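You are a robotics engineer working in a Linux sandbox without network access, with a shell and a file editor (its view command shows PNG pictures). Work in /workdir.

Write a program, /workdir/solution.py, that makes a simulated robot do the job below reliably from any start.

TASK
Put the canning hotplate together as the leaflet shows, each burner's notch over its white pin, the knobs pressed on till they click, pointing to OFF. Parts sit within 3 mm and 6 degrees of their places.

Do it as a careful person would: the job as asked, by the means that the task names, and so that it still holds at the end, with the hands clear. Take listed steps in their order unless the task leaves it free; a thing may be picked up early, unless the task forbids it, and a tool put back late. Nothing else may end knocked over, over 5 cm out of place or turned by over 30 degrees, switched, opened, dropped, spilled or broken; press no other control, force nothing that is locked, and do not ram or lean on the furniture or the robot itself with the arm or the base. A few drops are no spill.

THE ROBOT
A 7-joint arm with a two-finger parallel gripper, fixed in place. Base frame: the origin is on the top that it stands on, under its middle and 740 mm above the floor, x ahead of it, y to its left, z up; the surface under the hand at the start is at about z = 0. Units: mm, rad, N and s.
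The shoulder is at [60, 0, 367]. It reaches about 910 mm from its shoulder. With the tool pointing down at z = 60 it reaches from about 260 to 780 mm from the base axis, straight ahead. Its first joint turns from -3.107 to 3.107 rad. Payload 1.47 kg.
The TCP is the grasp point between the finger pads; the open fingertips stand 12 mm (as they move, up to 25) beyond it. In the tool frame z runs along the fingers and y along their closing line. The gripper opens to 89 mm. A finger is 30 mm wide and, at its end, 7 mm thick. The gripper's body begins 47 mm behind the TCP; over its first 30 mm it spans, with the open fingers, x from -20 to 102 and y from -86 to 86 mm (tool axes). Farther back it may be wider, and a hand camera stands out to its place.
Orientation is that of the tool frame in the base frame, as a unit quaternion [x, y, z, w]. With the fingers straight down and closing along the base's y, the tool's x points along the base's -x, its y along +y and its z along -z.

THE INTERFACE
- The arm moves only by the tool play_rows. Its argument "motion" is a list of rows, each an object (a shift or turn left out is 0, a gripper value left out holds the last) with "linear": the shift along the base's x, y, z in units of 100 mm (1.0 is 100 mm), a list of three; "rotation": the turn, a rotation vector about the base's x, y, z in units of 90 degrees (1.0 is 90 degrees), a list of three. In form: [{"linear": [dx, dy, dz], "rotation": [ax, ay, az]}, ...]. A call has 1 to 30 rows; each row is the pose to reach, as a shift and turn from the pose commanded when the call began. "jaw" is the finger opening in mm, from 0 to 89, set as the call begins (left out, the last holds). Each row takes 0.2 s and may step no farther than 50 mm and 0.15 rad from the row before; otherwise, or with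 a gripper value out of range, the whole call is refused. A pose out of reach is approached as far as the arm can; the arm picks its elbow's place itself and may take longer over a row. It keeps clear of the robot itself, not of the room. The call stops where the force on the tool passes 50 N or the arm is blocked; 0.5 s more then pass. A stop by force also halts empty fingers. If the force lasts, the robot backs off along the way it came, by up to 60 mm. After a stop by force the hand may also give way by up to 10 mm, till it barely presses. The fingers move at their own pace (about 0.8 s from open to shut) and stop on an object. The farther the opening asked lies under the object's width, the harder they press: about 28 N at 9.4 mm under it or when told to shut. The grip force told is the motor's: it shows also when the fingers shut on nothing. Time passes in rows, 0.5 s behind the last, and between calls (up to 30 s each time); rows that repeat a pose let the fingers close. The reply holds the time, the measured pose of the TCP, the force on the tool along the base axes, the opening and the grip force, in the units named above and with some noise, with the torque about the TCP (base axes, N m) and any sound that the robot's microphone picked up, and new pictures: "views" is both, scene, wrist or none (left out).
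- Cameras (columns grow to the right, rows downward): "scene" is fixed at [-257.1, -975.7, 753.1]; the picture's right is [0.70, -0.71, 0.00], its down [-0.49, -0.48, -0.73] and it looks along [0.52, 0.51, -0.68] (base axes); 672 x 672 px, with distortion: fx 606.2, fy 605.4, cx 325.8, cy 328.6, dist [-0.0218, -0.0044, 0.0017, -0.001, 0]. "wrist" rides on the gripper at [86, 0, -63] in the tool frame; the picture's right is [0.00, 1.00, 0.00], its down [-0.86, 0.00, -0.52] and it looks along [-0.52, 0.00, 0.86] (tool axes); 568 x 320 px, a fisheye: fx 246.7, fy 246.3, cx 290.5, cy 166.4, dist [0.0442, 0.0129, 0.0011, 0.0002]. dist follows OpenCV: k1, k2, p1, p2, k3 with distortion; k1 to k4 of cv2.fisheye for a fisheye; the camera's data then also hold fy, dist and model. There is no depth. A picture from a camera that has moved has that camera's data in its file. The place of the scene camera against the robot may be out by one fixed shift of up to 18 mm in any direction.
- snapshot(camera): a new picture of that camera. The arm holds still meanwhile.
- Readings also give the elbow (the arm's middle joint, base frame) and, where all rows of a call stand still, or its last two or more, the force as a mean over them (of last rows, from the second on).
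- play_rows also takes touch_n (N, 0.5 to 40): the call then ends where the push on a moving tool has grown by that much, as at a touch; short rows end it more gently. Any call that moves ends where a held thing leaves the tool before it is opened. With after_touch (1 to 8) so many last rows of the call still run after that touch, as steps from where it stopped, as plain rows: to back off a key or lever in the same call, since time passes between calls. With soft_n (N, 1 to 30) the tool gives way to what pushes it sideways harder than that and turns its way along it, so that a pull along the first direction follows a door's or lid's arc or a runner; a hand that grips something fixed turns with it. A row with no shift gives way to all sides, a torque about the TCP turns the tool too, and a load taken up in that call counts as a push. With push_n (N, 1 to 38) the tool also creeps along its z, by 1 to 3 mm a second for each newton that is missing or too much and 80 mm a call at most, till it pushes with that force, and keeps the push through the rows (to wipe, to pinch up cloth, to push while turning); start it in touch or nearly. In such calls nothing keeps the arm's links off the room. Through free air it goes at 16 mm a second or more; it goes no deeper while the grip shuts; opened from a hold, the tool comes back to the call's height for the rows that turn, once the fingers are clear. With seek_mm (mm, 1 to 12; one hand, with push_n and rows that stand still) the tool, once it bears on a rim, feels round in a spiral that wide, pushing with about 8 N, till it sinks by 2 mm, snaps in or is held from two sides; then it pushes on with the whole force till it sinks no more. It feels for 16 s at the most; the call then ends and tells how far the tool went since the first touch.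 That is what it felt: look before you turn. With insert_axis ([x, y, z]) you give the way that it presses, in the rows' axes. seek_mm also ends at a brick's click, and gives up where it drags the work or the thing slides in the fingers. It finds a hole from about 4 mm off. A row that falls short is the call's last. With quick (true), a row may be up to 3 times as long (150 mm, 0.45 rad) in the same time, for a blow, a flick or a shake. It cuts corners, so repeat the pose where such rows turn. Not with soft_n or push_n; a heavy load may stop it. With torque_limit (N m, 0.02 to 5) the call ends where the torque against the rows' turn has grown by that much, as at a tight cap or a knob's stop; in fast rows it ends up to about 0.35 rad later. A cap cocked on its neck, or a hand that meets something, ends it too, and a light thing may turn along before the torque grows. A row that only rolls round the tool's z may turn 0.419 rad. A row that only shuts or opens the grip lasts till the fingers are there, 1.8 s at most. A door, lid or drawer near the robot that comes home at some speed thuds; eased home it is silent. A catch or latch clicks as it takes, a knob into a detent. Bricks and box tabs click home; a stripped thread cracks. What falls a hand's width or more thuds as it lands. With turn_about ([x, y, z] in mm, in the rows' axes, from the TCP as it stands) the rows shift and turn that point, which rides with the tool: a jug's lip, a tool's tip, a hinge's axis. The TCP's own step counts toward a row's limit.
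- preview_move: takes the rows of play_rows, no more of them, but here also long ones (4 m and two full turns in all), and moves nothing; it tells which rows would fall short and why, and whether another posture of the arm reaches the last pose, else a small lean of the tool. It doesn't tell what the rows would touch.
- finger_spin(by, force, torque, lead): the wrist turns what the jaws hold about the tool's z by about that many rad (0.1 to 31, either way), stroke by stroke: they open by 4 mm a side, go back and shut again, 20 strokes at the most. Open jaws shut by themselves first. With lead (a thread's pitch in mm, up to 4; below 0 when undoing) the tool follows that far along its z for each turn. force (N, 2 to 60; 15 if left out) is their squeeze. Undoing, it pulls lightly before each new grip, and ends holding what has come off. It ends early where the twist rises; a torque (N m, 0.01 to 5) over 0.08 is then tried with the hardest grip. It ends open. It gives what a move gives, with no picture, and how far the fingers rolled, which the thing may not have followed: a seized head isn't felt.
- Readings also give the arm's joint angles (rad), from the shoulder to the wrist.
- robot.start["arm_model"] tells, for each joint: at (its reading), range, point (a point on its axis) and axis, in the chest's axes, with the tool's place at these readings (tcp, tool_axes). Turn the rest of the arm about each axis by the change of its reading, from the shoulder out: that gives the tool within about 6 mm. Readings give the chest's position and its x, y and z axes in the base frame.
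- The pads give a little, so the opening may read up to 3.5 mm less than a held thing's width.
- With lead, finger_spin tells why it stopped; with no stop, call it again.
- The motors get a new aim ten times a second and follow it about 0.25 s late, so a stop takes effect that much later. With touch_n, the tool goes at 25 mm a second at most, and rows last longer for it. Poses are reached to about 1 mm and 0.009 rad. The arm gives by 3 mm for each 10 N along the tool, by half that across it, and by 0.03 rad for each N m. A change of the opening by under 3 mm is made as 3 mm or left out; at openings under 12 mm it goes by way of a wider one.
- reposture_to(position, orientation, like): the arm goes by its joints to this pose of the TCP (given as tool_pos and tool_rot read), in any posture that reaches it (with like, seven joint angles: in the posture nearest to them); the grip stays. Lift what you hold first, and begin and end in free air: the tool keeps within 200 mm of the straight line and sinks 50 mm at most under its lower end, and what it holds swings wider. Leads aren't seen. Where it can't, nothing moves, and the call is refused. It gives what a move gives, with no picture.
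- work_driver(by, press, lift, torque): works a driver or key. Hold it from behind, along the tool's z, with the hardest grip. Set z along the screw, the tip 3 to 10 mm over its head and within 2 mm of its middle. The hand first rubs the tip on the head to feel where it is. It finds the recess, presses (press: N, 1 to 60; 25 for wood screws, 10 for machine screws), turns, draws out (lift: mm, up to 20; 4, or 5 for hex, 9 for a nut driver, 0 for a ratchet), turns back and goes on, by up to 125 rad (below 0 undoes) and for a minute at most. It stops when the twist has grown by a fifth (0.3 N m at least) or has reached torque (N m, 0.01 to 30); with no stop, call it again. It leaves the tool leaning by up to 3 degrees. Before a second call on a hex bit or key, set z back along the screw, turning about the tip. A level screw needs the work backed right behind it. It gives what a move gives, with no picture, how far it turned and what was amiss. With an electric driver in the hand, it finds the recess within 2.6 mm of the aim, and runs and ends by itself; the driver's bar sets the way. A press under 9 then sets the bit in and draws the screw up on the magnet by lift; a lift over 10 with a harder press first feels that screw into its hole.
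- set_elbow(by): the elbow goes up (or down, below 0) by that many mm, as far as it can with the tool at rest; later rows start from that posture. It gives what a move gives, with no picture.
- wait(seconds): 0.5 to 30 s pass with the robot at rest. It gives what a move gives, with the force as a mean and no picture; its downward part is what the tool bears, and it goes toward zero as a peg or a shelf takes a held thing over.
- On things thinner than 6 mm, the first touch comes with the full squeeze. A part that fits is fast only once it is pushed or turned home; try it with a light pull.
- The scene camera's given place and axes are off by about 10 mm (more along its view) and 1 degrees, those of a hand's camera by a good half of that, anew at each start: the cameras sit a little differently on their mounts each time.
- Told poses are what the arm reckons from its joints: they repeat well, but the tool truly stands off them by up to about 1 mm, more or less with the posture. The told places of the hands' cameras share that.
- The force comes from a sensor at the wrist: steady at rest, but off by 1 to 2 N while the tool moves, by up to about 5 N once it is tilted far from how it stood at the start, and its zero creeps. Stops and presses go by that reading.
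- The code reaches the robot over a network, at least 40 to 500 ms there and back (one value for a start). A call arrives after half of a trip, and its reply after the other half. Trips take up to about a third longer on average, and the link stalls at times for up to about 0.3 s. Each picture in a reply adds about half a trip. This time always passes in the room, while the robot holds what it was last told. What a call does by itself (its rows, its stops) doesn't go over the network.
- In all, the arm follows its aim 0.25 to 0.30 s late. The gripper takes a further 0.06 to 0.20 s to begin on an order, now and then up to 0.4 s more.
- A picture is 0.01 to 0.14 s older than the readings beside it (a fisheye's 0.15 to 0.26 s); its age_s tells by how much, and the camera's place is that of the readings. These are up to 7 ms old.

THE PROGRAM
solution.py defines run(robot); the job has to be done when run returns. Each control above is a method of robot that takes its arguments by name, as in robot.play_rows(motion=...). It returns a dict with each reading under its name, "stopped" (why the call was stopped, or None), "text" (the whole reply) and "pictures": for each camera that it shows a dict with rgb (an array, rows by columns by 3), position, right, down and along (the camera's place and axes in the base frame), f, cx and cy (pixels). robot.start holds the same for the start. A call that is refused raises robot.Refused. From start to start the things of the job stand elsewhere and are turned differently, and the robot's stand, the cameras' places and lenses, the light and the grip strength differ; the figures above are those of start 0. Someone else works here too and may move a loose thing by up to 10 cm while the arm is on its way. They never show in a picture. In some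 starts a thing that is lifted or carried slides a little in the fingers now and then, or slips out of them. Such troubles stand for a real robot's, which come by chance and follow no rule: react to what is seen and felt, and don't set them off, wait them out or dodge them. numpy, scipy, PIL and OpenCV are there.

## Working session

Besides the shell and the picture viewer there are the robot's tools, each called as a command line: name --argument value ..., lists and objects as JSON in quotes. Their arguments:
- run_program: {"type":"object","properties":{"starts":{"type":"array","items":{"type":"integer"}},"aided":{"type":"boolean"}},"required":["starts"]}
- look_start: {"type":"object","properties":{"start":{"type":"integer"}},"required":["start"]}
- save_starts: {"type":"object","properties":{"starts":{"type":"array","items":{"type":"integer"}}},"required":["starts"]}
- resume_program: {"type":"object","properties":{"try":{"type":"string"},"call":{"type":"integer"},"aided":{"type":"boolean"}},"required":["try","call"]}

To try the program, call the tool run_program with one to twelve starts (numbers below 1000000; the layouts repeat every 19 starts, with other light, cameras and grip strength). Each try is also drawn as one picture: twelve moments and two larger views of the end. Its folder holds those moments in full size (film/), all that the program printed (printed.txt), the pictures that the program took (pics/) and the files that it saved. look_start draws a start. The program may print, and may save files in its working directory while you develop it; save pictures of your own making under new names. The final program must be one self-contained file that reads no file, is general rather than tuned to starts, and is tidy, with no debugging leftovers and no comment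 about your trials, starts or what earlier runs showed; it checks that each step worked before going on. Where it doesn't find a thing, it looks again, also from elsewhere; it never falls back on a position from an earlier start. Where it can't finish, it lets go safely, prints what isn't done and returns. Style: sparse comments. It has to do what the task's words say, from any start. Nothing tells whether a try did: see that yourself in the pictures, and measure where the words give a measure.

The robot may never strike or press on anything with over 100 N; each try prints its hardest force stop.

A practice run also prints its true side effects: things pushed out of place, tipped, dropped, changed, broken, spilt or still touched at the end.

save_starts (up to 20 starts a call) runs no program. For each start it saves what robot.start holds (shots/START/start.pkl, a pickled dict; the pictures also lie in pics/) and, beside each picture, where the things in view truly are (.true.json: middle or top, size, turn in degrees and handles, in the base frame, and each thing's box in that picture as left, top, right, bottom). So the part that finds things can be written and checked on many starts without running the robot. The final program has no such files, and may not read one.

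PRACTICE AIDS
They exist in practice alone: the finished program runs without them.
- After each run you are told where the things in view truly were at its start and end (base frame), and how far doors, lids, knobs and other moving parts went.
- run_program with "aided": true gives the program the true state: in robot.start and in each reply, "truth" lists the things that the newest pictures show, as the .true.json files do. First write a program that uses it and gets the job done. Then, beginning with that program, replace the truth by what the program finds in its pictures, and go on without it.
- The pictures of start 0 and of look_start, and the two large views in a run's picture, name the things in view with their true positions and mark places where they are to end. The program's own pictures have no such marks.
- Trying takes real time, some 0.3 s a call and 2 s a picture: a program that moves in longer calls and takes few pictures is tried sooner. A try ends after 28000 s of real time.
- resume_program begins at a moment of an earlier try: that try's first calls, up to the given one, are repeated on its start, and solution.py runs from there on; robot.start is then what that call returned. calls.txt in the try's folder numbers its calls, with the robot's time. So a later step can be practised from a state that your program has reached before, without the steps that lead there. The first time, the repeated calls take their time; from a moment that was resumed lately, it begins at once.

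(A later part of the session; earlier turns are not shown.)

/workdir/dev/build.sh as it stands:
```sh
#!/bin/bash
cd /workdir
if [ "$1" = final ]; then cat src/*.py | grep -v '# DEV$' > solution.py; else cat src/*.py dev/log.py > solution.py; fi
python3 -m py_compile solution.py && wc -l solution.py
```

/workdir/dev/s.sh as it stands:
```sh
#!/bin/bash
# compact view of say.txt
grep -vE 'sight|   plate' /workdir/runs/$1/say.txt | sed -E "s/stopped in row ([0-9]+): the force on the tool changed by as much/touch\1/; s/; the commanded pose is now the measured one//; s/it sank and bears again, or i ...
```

```bash
cd /workdir; for s in 52 53 54 55; do echo == $s; dev/s.sh 031_start$s 200 | grep -E 'TOPPLE|study|righting|release|TROUBLE|fits' | head -40; done
```

```text
== 52
[62 t124] TROUBLE the large burner head has moved
[94 t196] TOPPLE small burner head 808 103 [296.8 -50.2 96.8] None
[143 t320] TROUBLE the small burner head was not found
[192 t447] TROUBLE the small burner head was not found
[247 t584] TROUBLE the small burner head was not found
[296 t717] TROUBLE the small burner head was not found
[361 t882] TROUBLE the small burner head was not found
[411 t999] TROUBLE the small burner head was not found
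[482 t1172] TROUBLE the small burner head was not found
[517 t1264] TROUBLE the small burner head was not found
== 53
[66 t129] TOPPLE large burner head 1499 104 [271.8 -605.1 121.] None
[76 t149] fits [(0, 0.92, 0.92), (0, 0.94, 0.94), (0, 0.95, 0.95), (0, 0.94, 0.94)]
[76 t149] study large burner head [267.4 -600.4 8.5] tilt 0 m 0.93 ERR [0.4 0.5 0.5] tilt 0 yaw 0.1
[100 t199] TOPPLE small burner head 1499 112 [289.1 -107.4 123.3] None
[110 t222] fits [(32, 0.69, 0.69), (0, 0.9, 0.9), (0, 0.9, 0.9), (1, 0.89, 0.89)]
[110 t222] study small burner head [288.1 -105.3 8.4] tilt 1 m 0.90 ERR [1. 0.7 0.4] tilt 0 yaw 0.2
[136 t276] TOPPLE large burner cap 1499 113 [383.4 -63.5 111.8] None
[150 t300] fits [(55, 0.36, 0.36), (113, 0.28, 0.28), (0, 0.98, 0.98), (0, 0.98, 0.98)]
[150 t300] study large burner cap [382.6 -66.6 8.4] tilt 0 m 0.98 ERR [0.6 0.4 0.4] tilt 0
[180 t357] TOPPLE small burner cap 1482 103 [382.4 -607.3 158.3] None
[192 t381] fits [(61, 0.58, 0.58), (68, 0.63, 0.63), (0, 0.98, 0.98), (1, 0.98, 0.98)]
[192 t381] study small burner cap [456.9 -614.4 0.5] tilt 0 m 0.97 ERR [0.9 0.7 0.5] tilt 0
[192 t381] no righting [456.9 -614.3 8.5] 2061 0 604 0.0
[192 t381] TROUBLE there is no way to set the small burner cap upright
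[198 t394] fits [(42, 0.57, 0.57), (71, 0.57, 0.57), (1, 0.91, 0.91), (1, 0.91, 0.91)]
[198 t394] study small burner cap [456.8 -614.1 0.4] tilt 1 m 0.92 ERR [0.9 0.9 0.4] tilt 0
[198 t394] no righting [456.9 -614.1 8.4] 2044 0 591 0.0
[198 t394] TROUBLE there is no way to set the small burner cap upright
[206 t415] fits [(179, 0.69, 0.23), (73, 0.23, 0.23), (66, 0.34, 0.34), (0, 0.97, 0.97)]
[206 t415] study small burner cap [456.7 -614.3 0.9] tilt 0 m 0.97 ERR [0.7 0.7 0.9] tilt 0
[206 t415] no righting [456.7 -614.3 8.9] 2059 0 580 0.0
[206 t415] TROUBLE there is no way to set the small burner cap upright
[212 t429] fits [(106, 0.51, 0.51), (71, 0.58, 0.58), (1, 0.9, 0.9), (1, 0.91, 0.91)]
[212 t429] study small burner cap [456.8 -614.2 0.4] tilt 1 m 0.91 ERR [0.9 0.8 0.4] tilt 0
[212 t429] no righting [456.9 -614.2 8.4] 2038 0 577 0.0
[212 t429] TROUBLE there is no way to set the small burner cap upright
[218 t448] fits [(63, 0.57, 0.57), (40, 0.61, 0.61), (1, 0.98, 0.98), (0, 0.97, 0.97)]
[218 t448] study small burner cap [456.5 -614.3 0.9] tilt 0 m 0.97 ERR [0.5 0.6 0.9] tilt 0
[218 t448] no righting [456.5 -614.4 8.9] 2069 0 590 0.0
[218 t448] TROUBLE there is no way to set the small burner cap upright
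[224 t462] fits [(34, 0.67, 0.67), (69, 0.58, 0.58), (1, 0.91, 0.91), (1, 0.91, 0.91)]
[224 t462] study small burner cap [456.9 -614.1 0.5] tilt 1 m 0.91 ERR [0.9 0.8 0.5] tilt 0
[224 t462] no righting [456.9 -614.2 8.5] 2048 0 595 0.0
[224 t462] TROUBLE there is no way to set the small burner cap upright
[230 t481] fits [(60, 0.54, 0.54), (35, 0.62, 0.62), (1, 0.97, 0.97), (0, 0.98, 0.98)]
[230 t481] study small burner cap [456.8 -614.4 0.5] tilt 0 m 0.98 ERR [0.8 0.6 0.5] tilt 0
[230 t481] no righting [456.8 -614.4 8.5] 2052 0 582 0.0
[230 t481] TROUBLE there is no way to set the small burner cap upright
[236 t495] fits [(109, 0.51, 0.51), (72, 0.58, 0.58), (1, 0.9, 0.9), (1, 0.91, 0.91)]
[236 t495] study small burner cap [456.6 -614.2 0.7] tilt 1 m 0.91 ERR [0.6 0.8 0.7] tilt 0
== 54
[67 t147] TOPPLE large burner head 1499 117 [275. -561.7 120.3] None
[77 t168] fits [(0, 0.95, 0.95), (0, 0.95, 0.95), (1, 0.93, 0.93), (0, 0.91, 0.91)]
[77 t168] study large burner head [278.3 -567. 8.1] tilt 0 m 0.93 ERR [-0.7 -0.1 0.1] tilt 0 yaw -0.4
[103 t233] TOPPLE small burner head 1474 105 [289.8 -49.8 133.5] None
[208 t500] fits [(38, 0.32, 0.32), (110, 0.44, 0.44), (88, 0.72, 0.72), (88, 0.71, 0.71)]
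[208 t500] study small burner head [124.9 54.3 29.8] tilt 88 m 0.72 ERR [0.6 0.1 0.1] tilt 90 yaw 14.4
[208 t500] no righting [132.6 62.1 30.1] 990 0 249 0.0
[208 t500] TROUBLE there is no way to set the small burner head upright
[215 t515] fits [(107, 0.45, 0.45), (88, 0.59, 0.59), (88, 0.58, 0.58), (88, 0.57, 0.57)]
[215 t515] study small burner head [124.6 54.1 29.3] tilt 88 m 0.59 ERR [0.3 0. -0.4] tilt 90 yaw 0.3
[215 t515] no righting [132.3 62. 29.6] 988 0 247 0.0
[215 t515] TROUBLE there is no way to set the small burner head upright
[222 t530] fits [(88, 0.56, 0.56), (88, 0.55, 0.55), (107, 0.43, 0.43), (88, 0.55, 0.55)]
[222 t530] study small burner head [124.5 53.9 29.2] tilt 88 m 0.56 ERR [0.1 -0.1 -0.3] tilt 90 yaw 3.1
[222 t530] no righting [132.1 61.9 29.7] 994 0 252 0.0
[222 t530] TROUBLE there is no way to set the small burner head upright
[228 t544] fits [(93, 0.3, 0.3), (33, 0.3, 0.3), (28, 0.42, 0.42), (100, 0.47, 0.47)]
[228 t544] study small burner head [125. 56.7 30.3] tilt 100 m 0.47 ERR [1.7 1.2 -1.7] tilt 90 yaw 9.4
[228 t544] TROUBLE it is not clear how the small burner head lies
[309 t749] TROUBLE the small burner head was not found
[382 t927] TROUBLE the small burner head was not found
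[441 t1076] TROUBLE the small burner head was not found
[509 t1245] TROUBLE the small burner head was not found
== 55
[67 t131] TOPPLE large burner head 1499 117 [256.6 -577.6 121.2] None
[77 t149] fits [(0, 0.93, 0.93), (1, 0.92, 0.92), (0, 0.9, 0.9), (0, 0.91, 0.91)]
[77 t149] study large burner head [259.1 -572.1 8.6] tilt 0 m 0.93 ERR [0.2 -1. 0.6] tilt 0 yaw -0.4
[104 t208] TOPPLE small burner head 1404 104 [301.2 -54.1 108.3] None
[132 t272] fits [(61, 0.42, 0.42), (61, 0.38, 0.38), (61, 0.41, 0.41), (90, 0.4, 0.4)]
[132 t272] study small burner head [258.8 -132.2 12.] tilt 61 m 0.42 ERR [0.7 -3.8 -3.7] tilt 90 yaw -162.7
[132 t272] TROUBLE it is not clear how the small burner head lies
[169 t359] TROUBLE the small burner head was not found
[197 t441] TROUBLE the small burner head was not found
[216 t495] fits [(54, 0.35, 0.35), (60, 0.4, 0.4), (90, 0.46, 0.46), (90, 0.46, 0.46)]
[216 t495] study small burner head [259.9 -128.3 22.3] tilt 90 m 0.46 ERR [1.1 -1.3 1.4] tilt 90 yaw 172.8
[216 t495] TROUBLE it is not clear how the small burner head lies
[239 t552] fits [(95, 0.26, 0.26), (55, 0.23, 0.23), (85, 0.56, 0.56), (91, 0.6, 0.6)]
[239 t552] study small burner head [260.1 -128.5 22.9] tilt 91 m 0.60 ERR [1.2 -1.5 1.7] tilt 90 yaw -179.5
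[239 t552] no righting [260.2 -139.5 22.7] 984 0 577 0.0
[239 t552] TROUBLE there is no way to set the small burner head upright
[255 t594] fits [(61, 0.35, 0.35), (61, 0.35, 0.35), (61, 0.38, 0.38), (89, 0.45, 0.45)]
[255 t594] study small burner head [260.1 -128.5 22.1] tilt 89 m 0.45 ERR [1.3 -1.5 1.2] tilt 90 yaw 175.4
[255 t594] TROUBLE it is not clear how the small burner head lies
[279 t653] TROUBLE the small burner head was not found
[301 t709] TROUBLE the small burner head was not found
```

```bash
cd /workdir; cp -r src dev/src_v3; dev/build.sh
```

```text
1538 solution.py
```

run_program --starts '[56,57,58,59,60,61,62,63,64,65]' --aided true

```text
start 56: the program ran to its end; ended at 524 s after 254 calls; force stops 0; side effects: none; picture: runs/032_start56/film.png
truly, at the start (base frame, mm): canning hotplate middle [288.0, -337.0, 40.0], turned -92.0 degrees; drip ring middle [187.0, 55.0, 16.0], turned -90.0 degrees; large burner head middle [285.0, -580.0, 19.0], turned -125.0 degrees; large burner cap middle [380.0, -80.0, 16.0], turned -90.0 degrees; pan support middle [372.0, 141.0, 28.0], turned -16.0 degrees; drip ring middle [166.0, -761.0, 16.0], turned 179.0 degrees; small burner head middle [353.0, 5.0, 19.0], turned 121.0 degrees; small burner cap middle [380.0, -580.0, 16.0], turned -90.0 degrees; pan support middle [357.0, -764.0, 28.0], turned -22.0 degrees; canning hotplate knob middle [180.0, -80.0, 21.0], turned -50.0 degrees; canning hotplate knob middle [126.0, -568.0, 21.0], turned -12.0 degrees; canning hotplate leaflet middle [533.0, -324.0, 133.0], turned -90.0 degrees; burner board middle [275.0, 5.0, 4.0], turned -90.0 degrees
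truly, at the end (base frame, mm): canning hotplate middle [288.0, -337.0, 40.0], turned -92.0 degrees; drip ring middle [310.0, -252.0, 66.0], turned -167.0 degrees; large burner head middle [310.0, -251.0, 71.0], turned -93.0 degrees; large burner cap middle [310.0, -252.0, 84.0], turned -122.0 degrees; pan support middle [310.0, -251.0, 82.0], turned -92.0 degrees; drip ring middle [306.0, -425.0, 66.0], turned -154.0 degrees; small burner head middle [305.0, -423.0, 71.0], turned -92.0 degrees; small burner cap middle [305.0, -424.0, 84.0], turned -88.0 degrees; pan support middle [304.0, -423.0, 82.0], turned -2.0 degrees; canning hotplate knob middle [199.0, -249.0, 73.0], turned -92.0 degrees; canning hotplate knob middle [194.0, -421.0, 73.0], turned -91.0 degrees; canning hotplate leaflet middle [533.0, -324.0, 133.0], turned -90.0 degrees; burner board middle [275.0, 5.0, 4.0], turned -90.0 degrees; second burner board middle [275.0, -665.0, 4.0], turned -90.0 degrees
calls 255 real 981 cpu 44 sim 523.3

start 57: the program ran to its end; ended at 505 s after 259 calls; force stops 0; side effects: none; picture: runs/032_start57/film.png
truly, at the start (base frame, mm): canning hotplate middle [270.0, -330.0, 40.0], turned -90.0 degrees; drip ring middle [187.0, 55.0, 16.0], turned -90.0 degrees; large burner head middle [285.0, -580.0, 19.0], turned -125.0 degrees; large burner cap middle [380.0, -80.0, 16.0], turned -90.0 degrees; pan support middle [357.0, 66.0, 28.0], turned 8.0 degrees; drip ring middle [103.0, -696.0, 14.0], turned -112.0 degrees; small burner head middle [285.0, -80.0, 19.0], turned -55.0 degrees; small burner cap middle [373.0, -574.0, 16.0], turned -104.0 degrees; pan support middle [391.0, -737.0, 28.0], turned 136.0 degrees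; canning hotplate knob middle [180.0, -80.0, 21.0], turned -50.0 degrees; canning hotplate knob middle [91.0, -576.0, 13.0], turned 93.0 degrees; canning hotplate leaflet middle [530.0, -330.0, 133.0], turned -90.0 degrees; burner board middle [275.0, 5.0, 4.0], turned -90.0 degrees
truly, at the end (base frame, mm): canning hotplate middle [270.0, -330.0, 40.0], turned -90.0 degrees; drip ring middle [290.0, -243.0, 66.0], turned -166.0 degrees; large burner head middle [290.0, -244.0, 71.0], turned -92.0 degrees; large burner cap middle [290.0, -244.0, 84.0], turned -138.0 degrees; pan support middle [291.0, -244.0, 82.0], turned -90.0 degrees; drip ring middle [290.0, -416.0, 66.0], turned -84.0 degrees; small burner head middle [291.0, -416.0, 71.0], turned -91.0 degrees; small burner cap middle [290.0, -416.0, 84.0], turned -104.0 degrees; pan support middle [290.0, -417.0, 82.0], turned -180.0 degrees; canning hotplate knob middle [179.0, -244.0, 73.0], turned -91.0 degrees; canning hotplate knob middle [179.0, -416.0, 73.0], turned -90.0 degrees; canning hotplate leaflet middle [530.0, -330.0, 133.0], turned -90.0 degrees; burner board middle [275.0, 5.0, 4.0], turned -90.0 degrees
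calls 259 real 1017 cpu 36 sim 504.4

start 58: the program ran to its end; ended at 491 s after 242 calls; force stops 0; side effects: none; picture: runs/032_start58/film.png
truly, at the start (base frame, mm): canning hotplate middle [270.0, -330.0, 40.0], turned -90.0 degrees; drip ring middle [187.0, 55.0, 16.0], turned -90.0 degrees; large burner head middle [285.0, -580.0, 19.0], turned -125.0 degrees; large burner cap middle [380.0, -80.0, 16.0], turned -90.0 degrees; pan support middle [397.0, 98.0, 28.0], turned -3.0 degrees; drip ring middle [162.0, -759.0, 16.0], turned -69.0 degrees; small burner head middle [291.0, -22.0, 19.0], turned 31.0 degrees; small burner cap middle [383.0, -593.0, 16.0], turned 11.0 degrees; pan support middle [348.0, -713.0, 32.0], turned -90.0 degrees; canning hotplate knob middle [180.0, -80.0, 21.0], turned -50.0 degrees; canning hotplate knob middle [117.0, -587.0, 19.0], turned 14.0 degrees; second burner board middle [275.0, -665.0, 4.0], turned -90.0 degrees
truly, at the end (base frame, mm): canning hotplate middle [270.0, -330.0, 40.0], turned -90.0 degrees; drip ring middle [291.0, -244.0, 66.0], turned -164.0 degrees; large burner cap middle [290.0, -245.0, 84.0], turned -135.0 degrees; pan support middle [290.0, -244.0, 82.0], turned -90.0 degrees; drip ring middle [290.0, -415.0, 66.0], turned -54.0 degrees; small burner head middle [290.0, -416.0, 71.0], turned -90.0 degrees; small burner cap middle [291.0, -416.0, 84.0], turned 11.0 degrees; pan support middle [291.0, -416.0, 82.0], turned -90.0 degrees; canning hotplate knob middle [179.0, -244.0, 73.0], turned -90.0 degrees; canning hotplate knob middle [179.0, -416.0, 73.0], turned -91.0 degrees; canning hotplate leaflet middle [530.0, -330.0, 133.0], turned -90.0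 degrees; burner board middle [275.0, 5.0, 4.0], turned -90.0 degrees
Trouble: the knob lay so that it could not be fitted
Trouble: the knob was not gripped
calls 243 real 923 cpu 40 sim 490.9

start 59: the program ran to its end; ended at 449 s after 222 calls; force stops 0; side effects: none; picture: runs/032_start59/film.png
truly, at the start (base frame, mm): canning hotplate middle [286.0, -334.0, 40.0], turned -92.0 degrees; drip ring middle [187.0, 55.0, 16.0], turned -90.0 degrees; large burner head middle [285.0, -580.0, 19.0], turned -125.0 degrees; large burner cap middle [380.0, -80.0, 16.0], turned -90.0 degrees; pan support middle [436.0, 89.0, 28.0], turned -146.0 degrees; drip ring middle [159.0, -761.0, 16.0], turned 27.0 degrees; small burner head middle [287.0, -104.0, 19.0], turned 36.0 degrees; small burner cap middle [380.0, -580.0, 16.0], turned -90.0 degrees; pan support middle [348.0, -713.0, 32.0], turned -90.0 degrees; canning hotplate knob middle [180.0, -80.0, 21.0], turned -50.0 degrees; canning hotplate knob middle [138.0, -562.0, 21.0], turned 4.0 degrees
truly, at the end (base frame, mm): canning hotplate middle [286.0, -334.0, 40.0], turned -92.0 degrees; drip ring middle [309.0, -250.0, 66.0], turned -151.0 degrees; large burner head middle [308.0, -249.0, 71.0], turned -92.0 degrees; large burner cap middle [308.0, -250.0, 84.0], turned -125.0 degrees; pan support middle [309.0, -249.0, 82.0], turned 178.0 degrees; drip ring middle [304.0, -421.0, 66.0], turned 55.0 degrees; small burner head middle [304.0, -421.0, 71.0], turned -91.0 degrees; small burner cap middle [304.0, -420.0, 84.0], turned -92.0 degrees; pan support middle [304.0, -421.0, 82.0], turned -91.0 degrees; canning hotplate knob middle [198.0, -246.0, 73.0], turned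 -92.0 degrees; canning hotplate knob middle [193.0, -418.0, 73.0], turned -91.0 degrees; canning hotplate leaflet middle [530.0, -330.0, 133.0], turned -90.0 degrees; burner board middle [275.0, 5.0, 4.0], turned -90.0 degrees
calls 223 real 728 cpu 32 sim 449.0

start 60: the program ran to its end; ended at 465 s after 224 calls; force stops 0; side effects: none; picture: runs/032_start60/film.png
truly, at the start (base frame, mm): canning hotplate middle [283.0, -337.0, 40.0], turned -88.0 degrees; drip ring middle [187.0, 55.0, 16.0], turned -90.0 degrees; large burner head middle [285.0, -580.0, 19.0], turned -125.0 degrees; large burner cap middle [380.0, -80.0, 16.0], turned -90.0 degrees; pan support middle [371.0, 93.0, 28.0], turned 56.0 degrees; drip ring middle [183.0, -770.0, 16.0], turned -62.0 degrees; small burner head middle [282.0, -100.0, 19.0], turned -139.0 degrees; small burner cap middle [372.0, -598.0, 16.0], turned -144.0 degrees; pan support middle [383.0, -726.0, 28.0], turned -102.0 degrees; canning hotplate knob middle [180.0, -80.0, 21.0], turned -50.0 degrees; canning hotplate knob middle [175.0, -588.0, 21.0], turned 17.0 degrees; canning hotplate leaflet middle [534.0, -358.0, 133.0], turned -89.0 degrees; burner board middle [275.0, 5.0, 4.0], turned -90.0 degrees; yellow napkin middle [541.0, 122.0, 21.0], its own corners [[591.0, 221.0, 6.0], [539.0, 141.0, 1.0], [532.0, 23.0, 1.0], [547.0, 140.0, 64.0]], 17% lying open
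truly, at the end (base frame, mm): canning hotplate middle [283.0, -337.0, 40.0], turned -88.0 degrees; drip ring middle [302.0, -251.0, 66.0], turned -163.0 degrees; large burner cap middle [301.0, -251.0, 84.0], turned -118.0 degrees; pan support middle [302.0, -251.0, 82.0], turned 2.0 degrees; drip ring middle [306.0, -423.0, 66.0], turned -47.0 degrees; small burner head middle [306.0, -422.0, 71.0], turned -89.0 degrees; small burner cap middle [306.0, -422.0, 84.0], turned -143.0 degrees; pan support middle [306.0, -423.0, 82.0], turned -178.0 degrees; canning hotplate knob middle [190.0, -254.0, 73.0], turned -90.0 degrees; canning hotplate knob middle [195.0, -426.0, 73.0], turned -86.0 degrees; canning hotplate leaflet middle [534.0, -358.0, 133.0], turned -89.0 degrees; burner board middle [275.0, 5.0, 4.0], turned -90.0 degrees; second burner board middle [275.0, -665.0, 4.0], turned -90.0 degrees
calls 225 real 844 cpu 33 sim 464.9

start 61: the program ran to its end; ended at 462 s after 225 calls; force stops 0; side effects: none; picture: runs/032_start61/film.png
truly, at the start (base frame, mm): canning hotplate middle [320.0, 120.0, 40.0], turned -90.0 degrees; drip ring middle [237.0, 505.0, 16.0], turned -90.0 degrees; large burner head middle [349.0, -133.0, 19.0], turned 167.0 degrees; large burner cap middle [424.0, 387.0, 16.0], turned 131.0 degrees; pan support middle [460.0, 567.0, 28.0], turned 175.0 degrees; drip ring middle [189.0, -281.0, 16.0], turned -30.0 degrees; small burner head middle [337.0, 425.0, 19.0], turned -180.0 degrees; small burner cap middle [451.0, -138.0, 16.0], turned -125.0 degrees; pan support middle [460.0, -284.0, 28.0], turned 49.0 degrees; canning hotplate knob middle [230.0, 370.0, 21.0], turned -50.0 degrees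; canning hotplate knob middle [244.0, -118.0, 21.0], turned -110.0 degrees; burner board middle [325.0, 455.0, 4.0], turned -90.0 degrees; canning hotplate leaflet middle [580.0, 120.0, 133.0], turned -90.0 degrees
truly, at the end (base frame, mm): canning hotplate middle [320.0, 120.0, 40.0], turned -90.0 degrees; drip ring middle [339.0, 205.0, 66.0], turned -120.0 degrees; large burner head middle [340.0, 206.0, 71.0], turned -90.0 degrees; large burner cap middle [341.0, 205.0, 84.0], turned 116.0 degrees; pan support middle [340.0, 206.0, 82.0], turned -180.0 degrees; drip ring middle [341.0, 34.0, 66.0], turned 45.0 degrees; small burner head middle [340.0, 34.0, 71.0], turned -91.0 degrees; small burner cap middle [339.0, 34.0, 84.0], turned -95.0 degrees; pan support middle [341.0, 34.0, 82.0], turned 90.0 degrees; canning hotplate knob middle [229.0, 206.0, 73.0], turned -90.0 degrees; canning hotplate knob middle [229.0, 34.0, 73.0], turned -90.0 degrees; canning hotplate leaflet middle [580.0, 120.0, 133.0], turned -90.0 degrees; second burner board middle [325.0, -215.0, 4.0], turned -90.0 degrees; burner board middle [325.0, 455.0, 4.0], turned -90.0 degrees
calls 225 real 813 cpu 34 sim 461.7

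start 62: the program ran to its end; ended at 485 s after 227 calls; force stops 0; side effects: none; picture: runs/032_start62/film.png
truly, at the start (base frame, mm): canning hotplate middle [270.0, -330.0, 40.0], turned -90.0 degrees; drip ring middle [187.0, 55.0, 16.0], turned -90.0 degrees; large burner head middle [285.0, -580.0, 19.0], turned -125.0 degrees; large burner cap middle [380.0, -80.0, 16.0], turned -90.0 degrees; pan support middle [408.0, 50.0, 28.0], turned -101.0 degrees; drip ring middle [184.0, -769.0, 16.0], turned 169.0 degrees; small burner head middle [288.0, -30.0, 19.0], turned -85.0 degrees; small burner cap middle [380.0, -580.0, 16.0], turned -90.0 degrees; pan support middle [348.0, -713.0, 32.0], turned -90.0 degrees; canning hotplate knob middle [180.0, -80.0, 21.0], turned -50.0 degrees; canning hotplate knob middle [178.0, -602.0, 21.0], turned -109.0 degrees; canning hotplate leaflet middle [538.0, -340.0, 133.0], turned -90.0 degrees; second burner board middle [275.0, -665.0, 4.0], turned -90.0 degrees
truly, at the end (base frame, mm): canning hotplate middle [270.0, -330.0, 40.0], turned -90.0 degrees; drip ring middle [290.0, -245.0, 66.0], turned -164.0 degrees; large burner head middle [290.0, -244.0, 71.0], turned -93.0 degrees; large burner cap middle [290.0, -244.0, 84.0], turned -135.0 degrees; pan support middle [290.0, -244.0, 82.0], turned -180.0 degrees; drip ring middle [290.0, -416.0, 66.0], turned -176.0 degrees; small burner head middle [290.0, -416.0, 71.0], turned -90.0 degrees; small burner cap middle [290.0, -415.0, 84.0], turned -75.0 degrees; pan support middle [290.0, -416.0, 82.0], turned -90.0 degrees; canning hotplate knob middle [179.0, -244.0, 73.0], turned -92.0 degrees; canning hotplate knob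 middle [179.0, -416.0, 73.0], turned -90.0 degrees; canning hotplate leaflet middle [538.0, -340.0, 133.0], turned -90.0 degrees; burner board middle [275.0, 5.0, 4.0], turned -90.0 degrees
calls 228 real 980 cpu 31 sim 484.8

start 63: the program ran to its end; ended at 483 s after 220 calls; force stops 0; side effects: none; picture: runs/032_start63/film.png
truly, at the start (base frame, mm): canning hotplate middle [284.0, -341.0, 40.0], turned -89.0 degrees; drip ring middle [187.0, 55.0, 16.0], turned -90.0 degrees; large burner head middle [285.0, -580.0, 19.0], turned -125.0 degrees; large burner cap middle [380.0, -80.0, 16.0], turned -90.0 degrees; pan support middle [385.0, 110.0, 28.0], turned -24.0 degrees; drip ring middle [165.0, -748.0, 16.0], turned -180.0 degrees; small burner head middle [257.0, -99.0, 19.0], turned 9.0 degrees; small burner cap middle [380.0, -580.0, 16.0], turned -90.0 degrees; pan support middle [348.0, -713.0, 32.0], turned -90.0 degrees; canning hotplate knob middle [180.0, -80.0, 21.0], turned -50.0 degrees; canning hotplate knob middle [198.0, -592.0, 21.0], turned 71.0 degrees; canning hotplate leaflet middle [530.0, -330.0, 133.0], turned -90.0 degrees; second burner board middle [275.0, -665.0, 4.0], turned -90.0 degrees
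truly, at the end (base frame, mm): canning hotplate middle [284.0, -341.0, 40.0], turned -89.0 degrees; drip ring middle [302.0, -256.0, 66.0], turned -162.0 degrees; large burner head middle [303.0, -255.0, 71.0], turned -89.0 degrees; large burner cap middle [302.0, -255.0, 84.0], turned -134.0 degrees; pan support middle [303.0, -255.0, 82.0], turned -89.0 degrees; drip ring middle [305.0, -427.0, 66.0], turned -165.0 degrees; small burner head middle [305.0, -427.0, 71.0], turned -90.0 degrees; small burner cap middle [305.0, -426.0, 84.0], turned -89.0 degrees; pan support middle [305.0, -427.0, 82.0], turned -89.0 degrees; canning hotplate knob middle [191.0, -256.0, 73.0], turned -90.0 degrees; canning hotplate knob middle [194.0, -428.0, 73.0], turned -89.0 degrees; canning hotplate leaflet middle [530.0, -330.0, 133.0], turned -90.0 degrees; burner board middle [275.0, 5.0, 4.0], turned -90.0 degrees; second burner board middle [275.0, -665.0, 4.0], turned -90.0 degrees
calls 221 real 851 cpu 31 sim 482.8

start 64: the program ran to its end; ended at 532 s after 229 calls; force stops 0; side effects: none; picture: runs/032_start64/film.png
truly, at the start (base frame, mm): canning hotplate middle [289.0, -337.0, 40.0], turned -90.0 degrees; drip ring middle [187.0, 55.0, 16.0], turned -90.0 degrees; large burner head middle [264.0, -580.0, 19.0], turned 103.0 degrees; large burner cap middle [366.0, -80.0, 16.0], turned -168.0 degrees; pan support middle [377.0, 47.0, 32.0], turned -168.0 degrees; drip ring middle [160.0, -749.0, 16.0], turned -39.0 degrees; small burner head middle [285.0, -80.0, 19.0], turned -55.0 degrees; small burner cap middle [380.0, -580.0, 16.0], turned -90.0 degrees; pan support middle [372.0, -745.0, 28.0], turned -100.0 degrees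; canning hotplate knob middle [180.0, -80.0, 21.0], turned -50.0 degrees; canning hotplate knob middle [83.0, -568.0, 13.0], turned -180.0 degrees; canning hotplate leaflet middle [530.0, -330.0, 133.0], turned -90.0 degrees; burner board middle [275.0, 5.0, 4.0], turned -90.0 degrees; yellow napkin middle [541.0, 122.0, 21.0], its own corners [[591.0, 221.0, 6.0], [539.0, 141.0, 1.0], [532.0, 23.0, 1.0], [547.0, 140.0, 64.0]], 17% lying open
truly, at the end (base frame, mm): canning hotplate middle [289.0, -337.0, 40.0], turned -90.0 degrees; drip ring middle [308.0, -251.0, 66.0], turned -166.0 degrees; large burner head middle [309.0, -251.0, 71.0], turned -90.0 degrees; large burner cap middle [309.0, -251.0, 84.0], turned 162.0 degrees; pan support middle [308.0, -251.0, 82.0], turned -179.0 degrees; drip ring middle [310.0, -424.0, 66.0], turned -23.0 degrees; small burner head middle [310.0, -423.0, 71.0], turned -90.0 degrees; small burner cap middle [310.0, -423.0, 84.0], turned -89.0 degrees; pan support middle [311.0, -423.0, 82.0], turned -179.0 degrees; canning hotplate knob middle [198.0, -252.0, 73.0], turned -91.0 degrees; canning hotplate knob middle [199.0, -424.0, 73.0], turned -89.0 degrees; canning hotplate leaflet middle [530.0, -330.0, 133.0], turned -90.0 degrees; burner board middle [275.0, 5.0, 4.0], turned -90.0 degrees
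calls 230 real 960 cpu 37 sim 531.6

start 65: the program ran to its end; ended at 799 s after 357 calls; force stops 0; side effects: none; picture: runs/032_start65/film.png
truly, at the start (base frame, mm): canning hotplate middle [284.0, -340.0, 40.0], turned -91.0 degrees; drip ring middle [187.0, 55.0, 16.0], turned -90.0 degrees; large burner head middle [305.0, -627.0, 19.0], turned -102.0 degrees; large burner cap middle [380.0, -80.0, 16.0], turned -90.0 degrees; pan support middle [381.0, 117.0, 28.0], turned -152.0 degrees; drip ring middle [130.0, -717.0, 16.0], turned 65.0 degrees; small burner head middle [276.0, -104.0, 19.0], turned 83.0 degrees; small burner cap middle [380.0, -580.0, 16.0], turned -90.0 degrees; pan support middle [357.0, -772.0, 28.0], turned -58.0 degrees; canning hotplate knob middle [180.0, -80.0, 21.0], turned -50.0 degrees; canning hotplate knob middle [114.0, -568.0, 18.0], turned 59.0 degrees; second burner board middle [275.0, -665.0, 4.0], turned -90.0 degrees
truly, at the end (base frame, mm): canning hotplate middle [284.0, -340.0, 40.0], turned -91.0 degrees; drip ring middle [306.0, -254.0, 66.0], turned -165.0 degrees; large burner head middle [305.0, -254.0, 71.0], turned -88.0 degrees; large burner cap middle [305.0, -255.0, 84.0], turned -135.0 degrees; pan support middle [305.0, -254.0, 82.0], turned 179.0 degrees; drip ring middle [303.0, -427.0, 66.0], turned 84.0 degrees; small burner head middle [304.0, -426.0, 71.0], turned -90.0 degrees; small burner cap middle [304.0, -426.0, 84.0], turned -91.0 degrees; pan support middle [304.0, -426.0, 82.0], turned -1.0 degrees; canning hotplate knob middle [194.0, -253.0, 73.0], turned -90.0 degrees; canning hotplate knob middle [192.0, -425.0, 73.0], turned -91.0 degrees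; canning hotplate leaflet middle [530.0, -330.0, 133.0], turned -90.0 degrees; burner board middle [275.0, 5.0, 4.0], turned -90.0 degrees; second burner board middle [275.0, -665.0, 4.0], turned -90.0 degrees
Trouble: the drip ring slipped out of the fingers
Trouble: the small burner head slipped out of the fingers
Trouble: the small burner head lay so that it could not be fitted
Trouble: the knob lay so that it could not be fitted
Trouble: the knob was not gripped
Trouble: the knob lay so that it could not be fitted
calls 358 real 1464 cpu 73 sim 798.9
```

```bash
cd /workdir; dev/s.sh 032_start58 220 | sed -n '/plan knob/,$p' | head -50; echo; dev/s.sh 032_start65 220 | grep -nE 'TROUBLE|study|righting|release|fits|plan'
```

```text
[178 t349] plan knob cost 7.6 = 3.2 + 2.9 + 1.5 rolls 70 62 lean 24
[181 t357] take knob [180.6 -79.4 8.1] tilt 0.5 m 1.00 n 3 moved [0.1 -0.2 0.1 0.5 0.1 0.2] ERR [0.5 0.6 0.1] tilt 0 yaw 0.3
[184 t363] shut 12.0 27.6 None [-0.1 -0.4 -0.1 0.2 0.2 0.1] [0.0, -0.5, 0.6]
[189 t370] hand m 1.00 [-1.3 0.5 -0.5 0.4 0.8 -0.2] [0.1, -0.2, 0.9] ERR [0.3 0.2 -0.] tilt 1 yaw -0.1
[190 t374] down gap 9.4 [0. 0.1 9.4 -0.3 0.4 -0.] touch15 [-0.3, -0.2, 0.6] [0.04, -0.09, 0.0]
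[191 t384] heard ['mean force: [-1.17, 1.06, 9.75]', 'went: [-0.1, -0.6, -1.3]', 'heard: snap', 'stopped in row 10: sank']
[191 t384] press gap -0.5 ['mean force: [-1.17, 1.06, 9.75]', 'went: [-0.1, -0.6, -1.3]', 'heard: snap', 'stopped in row 10: sank']
[194 t388] sits knob m 1.00 [1. 0.5 -0.2 -0.1 -0.1 0.2] ERR [0.9 0.1 0.1] tilt 0 yaw 0.2
[198 t394] TROUBLE the knob lay so that it could not be fitted
[204 t406] fits [(133, 0.46, 0.46), (104, 0.42, 0.42), (20, 0.7, 0.7), (25, 0.9, 0.9)]
[204 t406] study knob [123.1 -587. 7.5] tilt 25 m 0.90 ERR [0.6 0.2 0.3] tilt 25 yaw -1.3
[204 t406] righting lean 0 -> -8 tilt 17 drop 2 cost 0.7 1.4 1.7 [117.6 -586.8 1.5]
[207 t417] shut 48.0 0.0 touch10 as was asked; the commanded pose now lies on the row's line, as far along as the tool got [0.1 0.8 -1.7 -0.1 0. 0.1] [0.0, -0.4, 0.2]
[209 t420] TROUBLE the knob was not gripped
[215 t433] fits [(112, 0.51, 0.51), (131, 0.47, 0.47), (11, 0.64, 0.64), (16, 0.89, 0.89)]
[215 t433] study knob [113.1 -588.2 5.2] tilt 16 m 0.89 ERR [0.6 -0.3 0.7] tilt 16 yaw -0.5
[215 t433] plan knob cost 1.7 = 0.0 + 0.0 + 1.4 rolls 10 -106 lean 0
[218 t440] take knob [113.1 -588.1 4.9] tilt 15.6 m 0.94 n 3 moved [0.1 0. -0.3 0.3 0.4 0.6] ERR [0.6 -0.1 0.4] tilt 16 yaw -0.0
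[221 t446] shut 12.0 27.4 None [-0.1 0.4 -0.2 -0.3 0.3 -0.1] [-0.4, -0.1, 0.4]
[225 t453] hand m 0.93 [-0.1 0.9 -0.7 0.2 -0.1 0.2] [-0.1, -0.1, 0.7] ERR [0.4 0.7 -0.7] tilt 0 yaw 0.5
[226 t459] down gap 0.7 [0.2 0.1 0.7 -0.2 -0.1 0.] touch25 [-0.1, -0.1, 1.5] [0.01, -0.05, 0.0]
[227 t469] heard ['mean force: [0.29, 1.44, 9.31]', 'went: [0.2, 0.6, -1.4]', 'heard: snap', 'stopped in row 10: sank']
[227 t469] press gap -0.9 ['mean force: [0.29, 1.44, 9.31]', 'went: [0.2, 0.6, -1.4]', 'heard: snap', 'stopped in row 10: sank']
[230 t473] sits knob m 0.96 [0.2 -0. -0.2 0.1 -0.8 -0.6] ERR [0.3 0.3 0.5] tilt 0 yaw 0.3
[233 t477] sits knob m 0.94 [0.3 0.1 -0.1 -0.4 -1.5 -0.2] ERR [0.3 0.4 -0.1] tilt 0 yaw -0.2
[235 t480] sits knob m 0.97 [0.4 0. -0.4 -0.8 -0.9 -2.7] ERR [0.7 0.8 -0.1] tilt 0 yaw -1.8
[238 t484] sits pan support m 0.88 [0.3 -0.2 -0.3 -0. -0.3 0.4] ERR [0.7 0.1 -0.3] tilt 0 yaw 0.3
[240 t486] sits pan support m 0.89 [0.8 -0.3 -0.5 -0. -0.3 0.2] ERR [0.2 0.3 -0.3] tilt 0 yaw 0.2

3:[25 t54] plan drip ring cost 1.8 = 1.6 + 0.0 + 0.2 rolls -97 -103 lean 13
10:[42 t91] plan drip ring cost 0.2 = 0.0 + 0.0 + 0.2 rolls 52 56 lean 0
14:[50 t110] TROUBLE the drip ring slipped out of the fingers
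16:[60 t130] plan drip ring cost 0.2 = 0.0 + 0.0 + 0.2 rolls -3 -9 lean 0
22:[76 t164] plan large burner head cost 1.1 = 0.5 + 0.0 + 0.6 rolls 55 45 lean 0
36:[100 t209] plan small burner head cost 2.7 = 1.4 + 0.1 + 0.9 rolls 48 -90 lean 12
40:[109 t226] TROUBLE the small burner head slipped out of the fingers
45:[153 t334] fits [(78, 0.4, 0.4), (33, 0.4, 0.4), (42, 0.59, 0.59), (28, 0.47, 0.47)]
46:[153 t334] study small burner head [333. -260.7 88.8] tilt 42 m 0.59 ERR [-0.1 0.4 1.] tilt 48 yaw -76.5
47:[153 t334] righting lean 10 -> 24 tilt 8 drop 0 cost 0.1 0.4 0.8 [305.9 -627. 8.7]
49:[162 t359] release [0.6 0.4 -0.2 -0. -0. 0.] [0.5, 0.4, 0.8] ERR [0.9 0.6 0.3] tilt 14 yaw -85.0
50:[164 t362] TROUBLE the small burner head lay so that it could not be fitted
51:[170 t376] fits [(1, 0.9, 0.9), (1, 0.89, 0.89), (1, 0.89, 0.89), (1, 0.9, 0.9)]
52:[170 t376] study small burner head [308.6 -627.8 8.2] tilt 1 m 0.89 ERR [0.6 0.1 0.2] tilt 0 yaw 0.5
53:[170 t376] plan small burner head cost 1.3 = 0.5 + 0.0 + 0.6 rolls -47 60 lean 0
59:[187 t416] plan large burner cap cost 1.0 = 0.2 + 0.3 + 0.4 rolls 120 106 lean 12
66:[204 t450] plan small burner cap cost 0.6 = 0.2 + 0.0 + 0.4 rolls -59 -60 lean 12
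73:[222 t490] plan pan support cost 0.7 = 0.4 + 0.0 + 0.2 rolls 7 41 lean 10
80:[244 t539] plan pan support cost 1.3 = 1.0 + 0.0 + 0.1 rolls 12 65 lean 30
87:[264 t581] plan knob cost 6.8 = 3.2 + 2.1 + 1.5 rolls 71 60 lean 24
107:[297 t647] TROUBLE the knob lay so that it could not be fitted
108:[303 t661] fits [(104, 0.46, 0.46), (117, 0.4, 0.4), (18, 0.9, 0.9), (18, 0.9, 0.9)]
109:[303 t661] study knob [118.6 -568. 5.6] tilt 18 m 0.90 ERR [0.6 -0.1 -0.] tilt 19 yaw -0.7
110:[303 t661] righting lean 0 -> -8 tilt 10 drop 3 cost 1.0 1.5 0.1 [130.6 -717.2 8.8]
112:[308 t674] TROUBLE the knob was not gripped
113:[314 t688] fits [(129, 0.42, 0.42), (128, 0.45, 0.45), (19, 0.93, 0.93), (19, 0.94, 0.94)]
114:[314 t688] study knob [118.7 -567.9 5.6] tilt 19 m 0.94 ERR [0.5 0. -0.1] tilt 19 yaw -1.5
115:[314 t688] righting lean 0 -> -8 tilt 11 drop 3 cost 1.0 1.5 0.1 [130.6 -717.2 8.8]
117:[323 t714] release [-0.3 -1.4 -2.5 0. 0. -0.] [-0.1, -0.8, 2.4] ERR [0.8 -0.5 9.2] tilt 0 yaw 3.2
118:[325 t718] TROUBLE the knob lay so that it could not be fitted
119:[331 t734] fits [(114, 0.43, 0.43), (119, 0.4, 0.4), (1, 0.91, 0.91), (1, 0.93, 0.93)]
120:[331 t734] study knob [133.1 -720.5 8.4] tilt 1 m 0.91 ERR [1.1 0.4 0.4] tilt 0 yaw 0.3
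121:[331 t734] plan knob cost 2.2 = 0.7 + 0.1 + 1.3 rolls 5 72 lean 8
```

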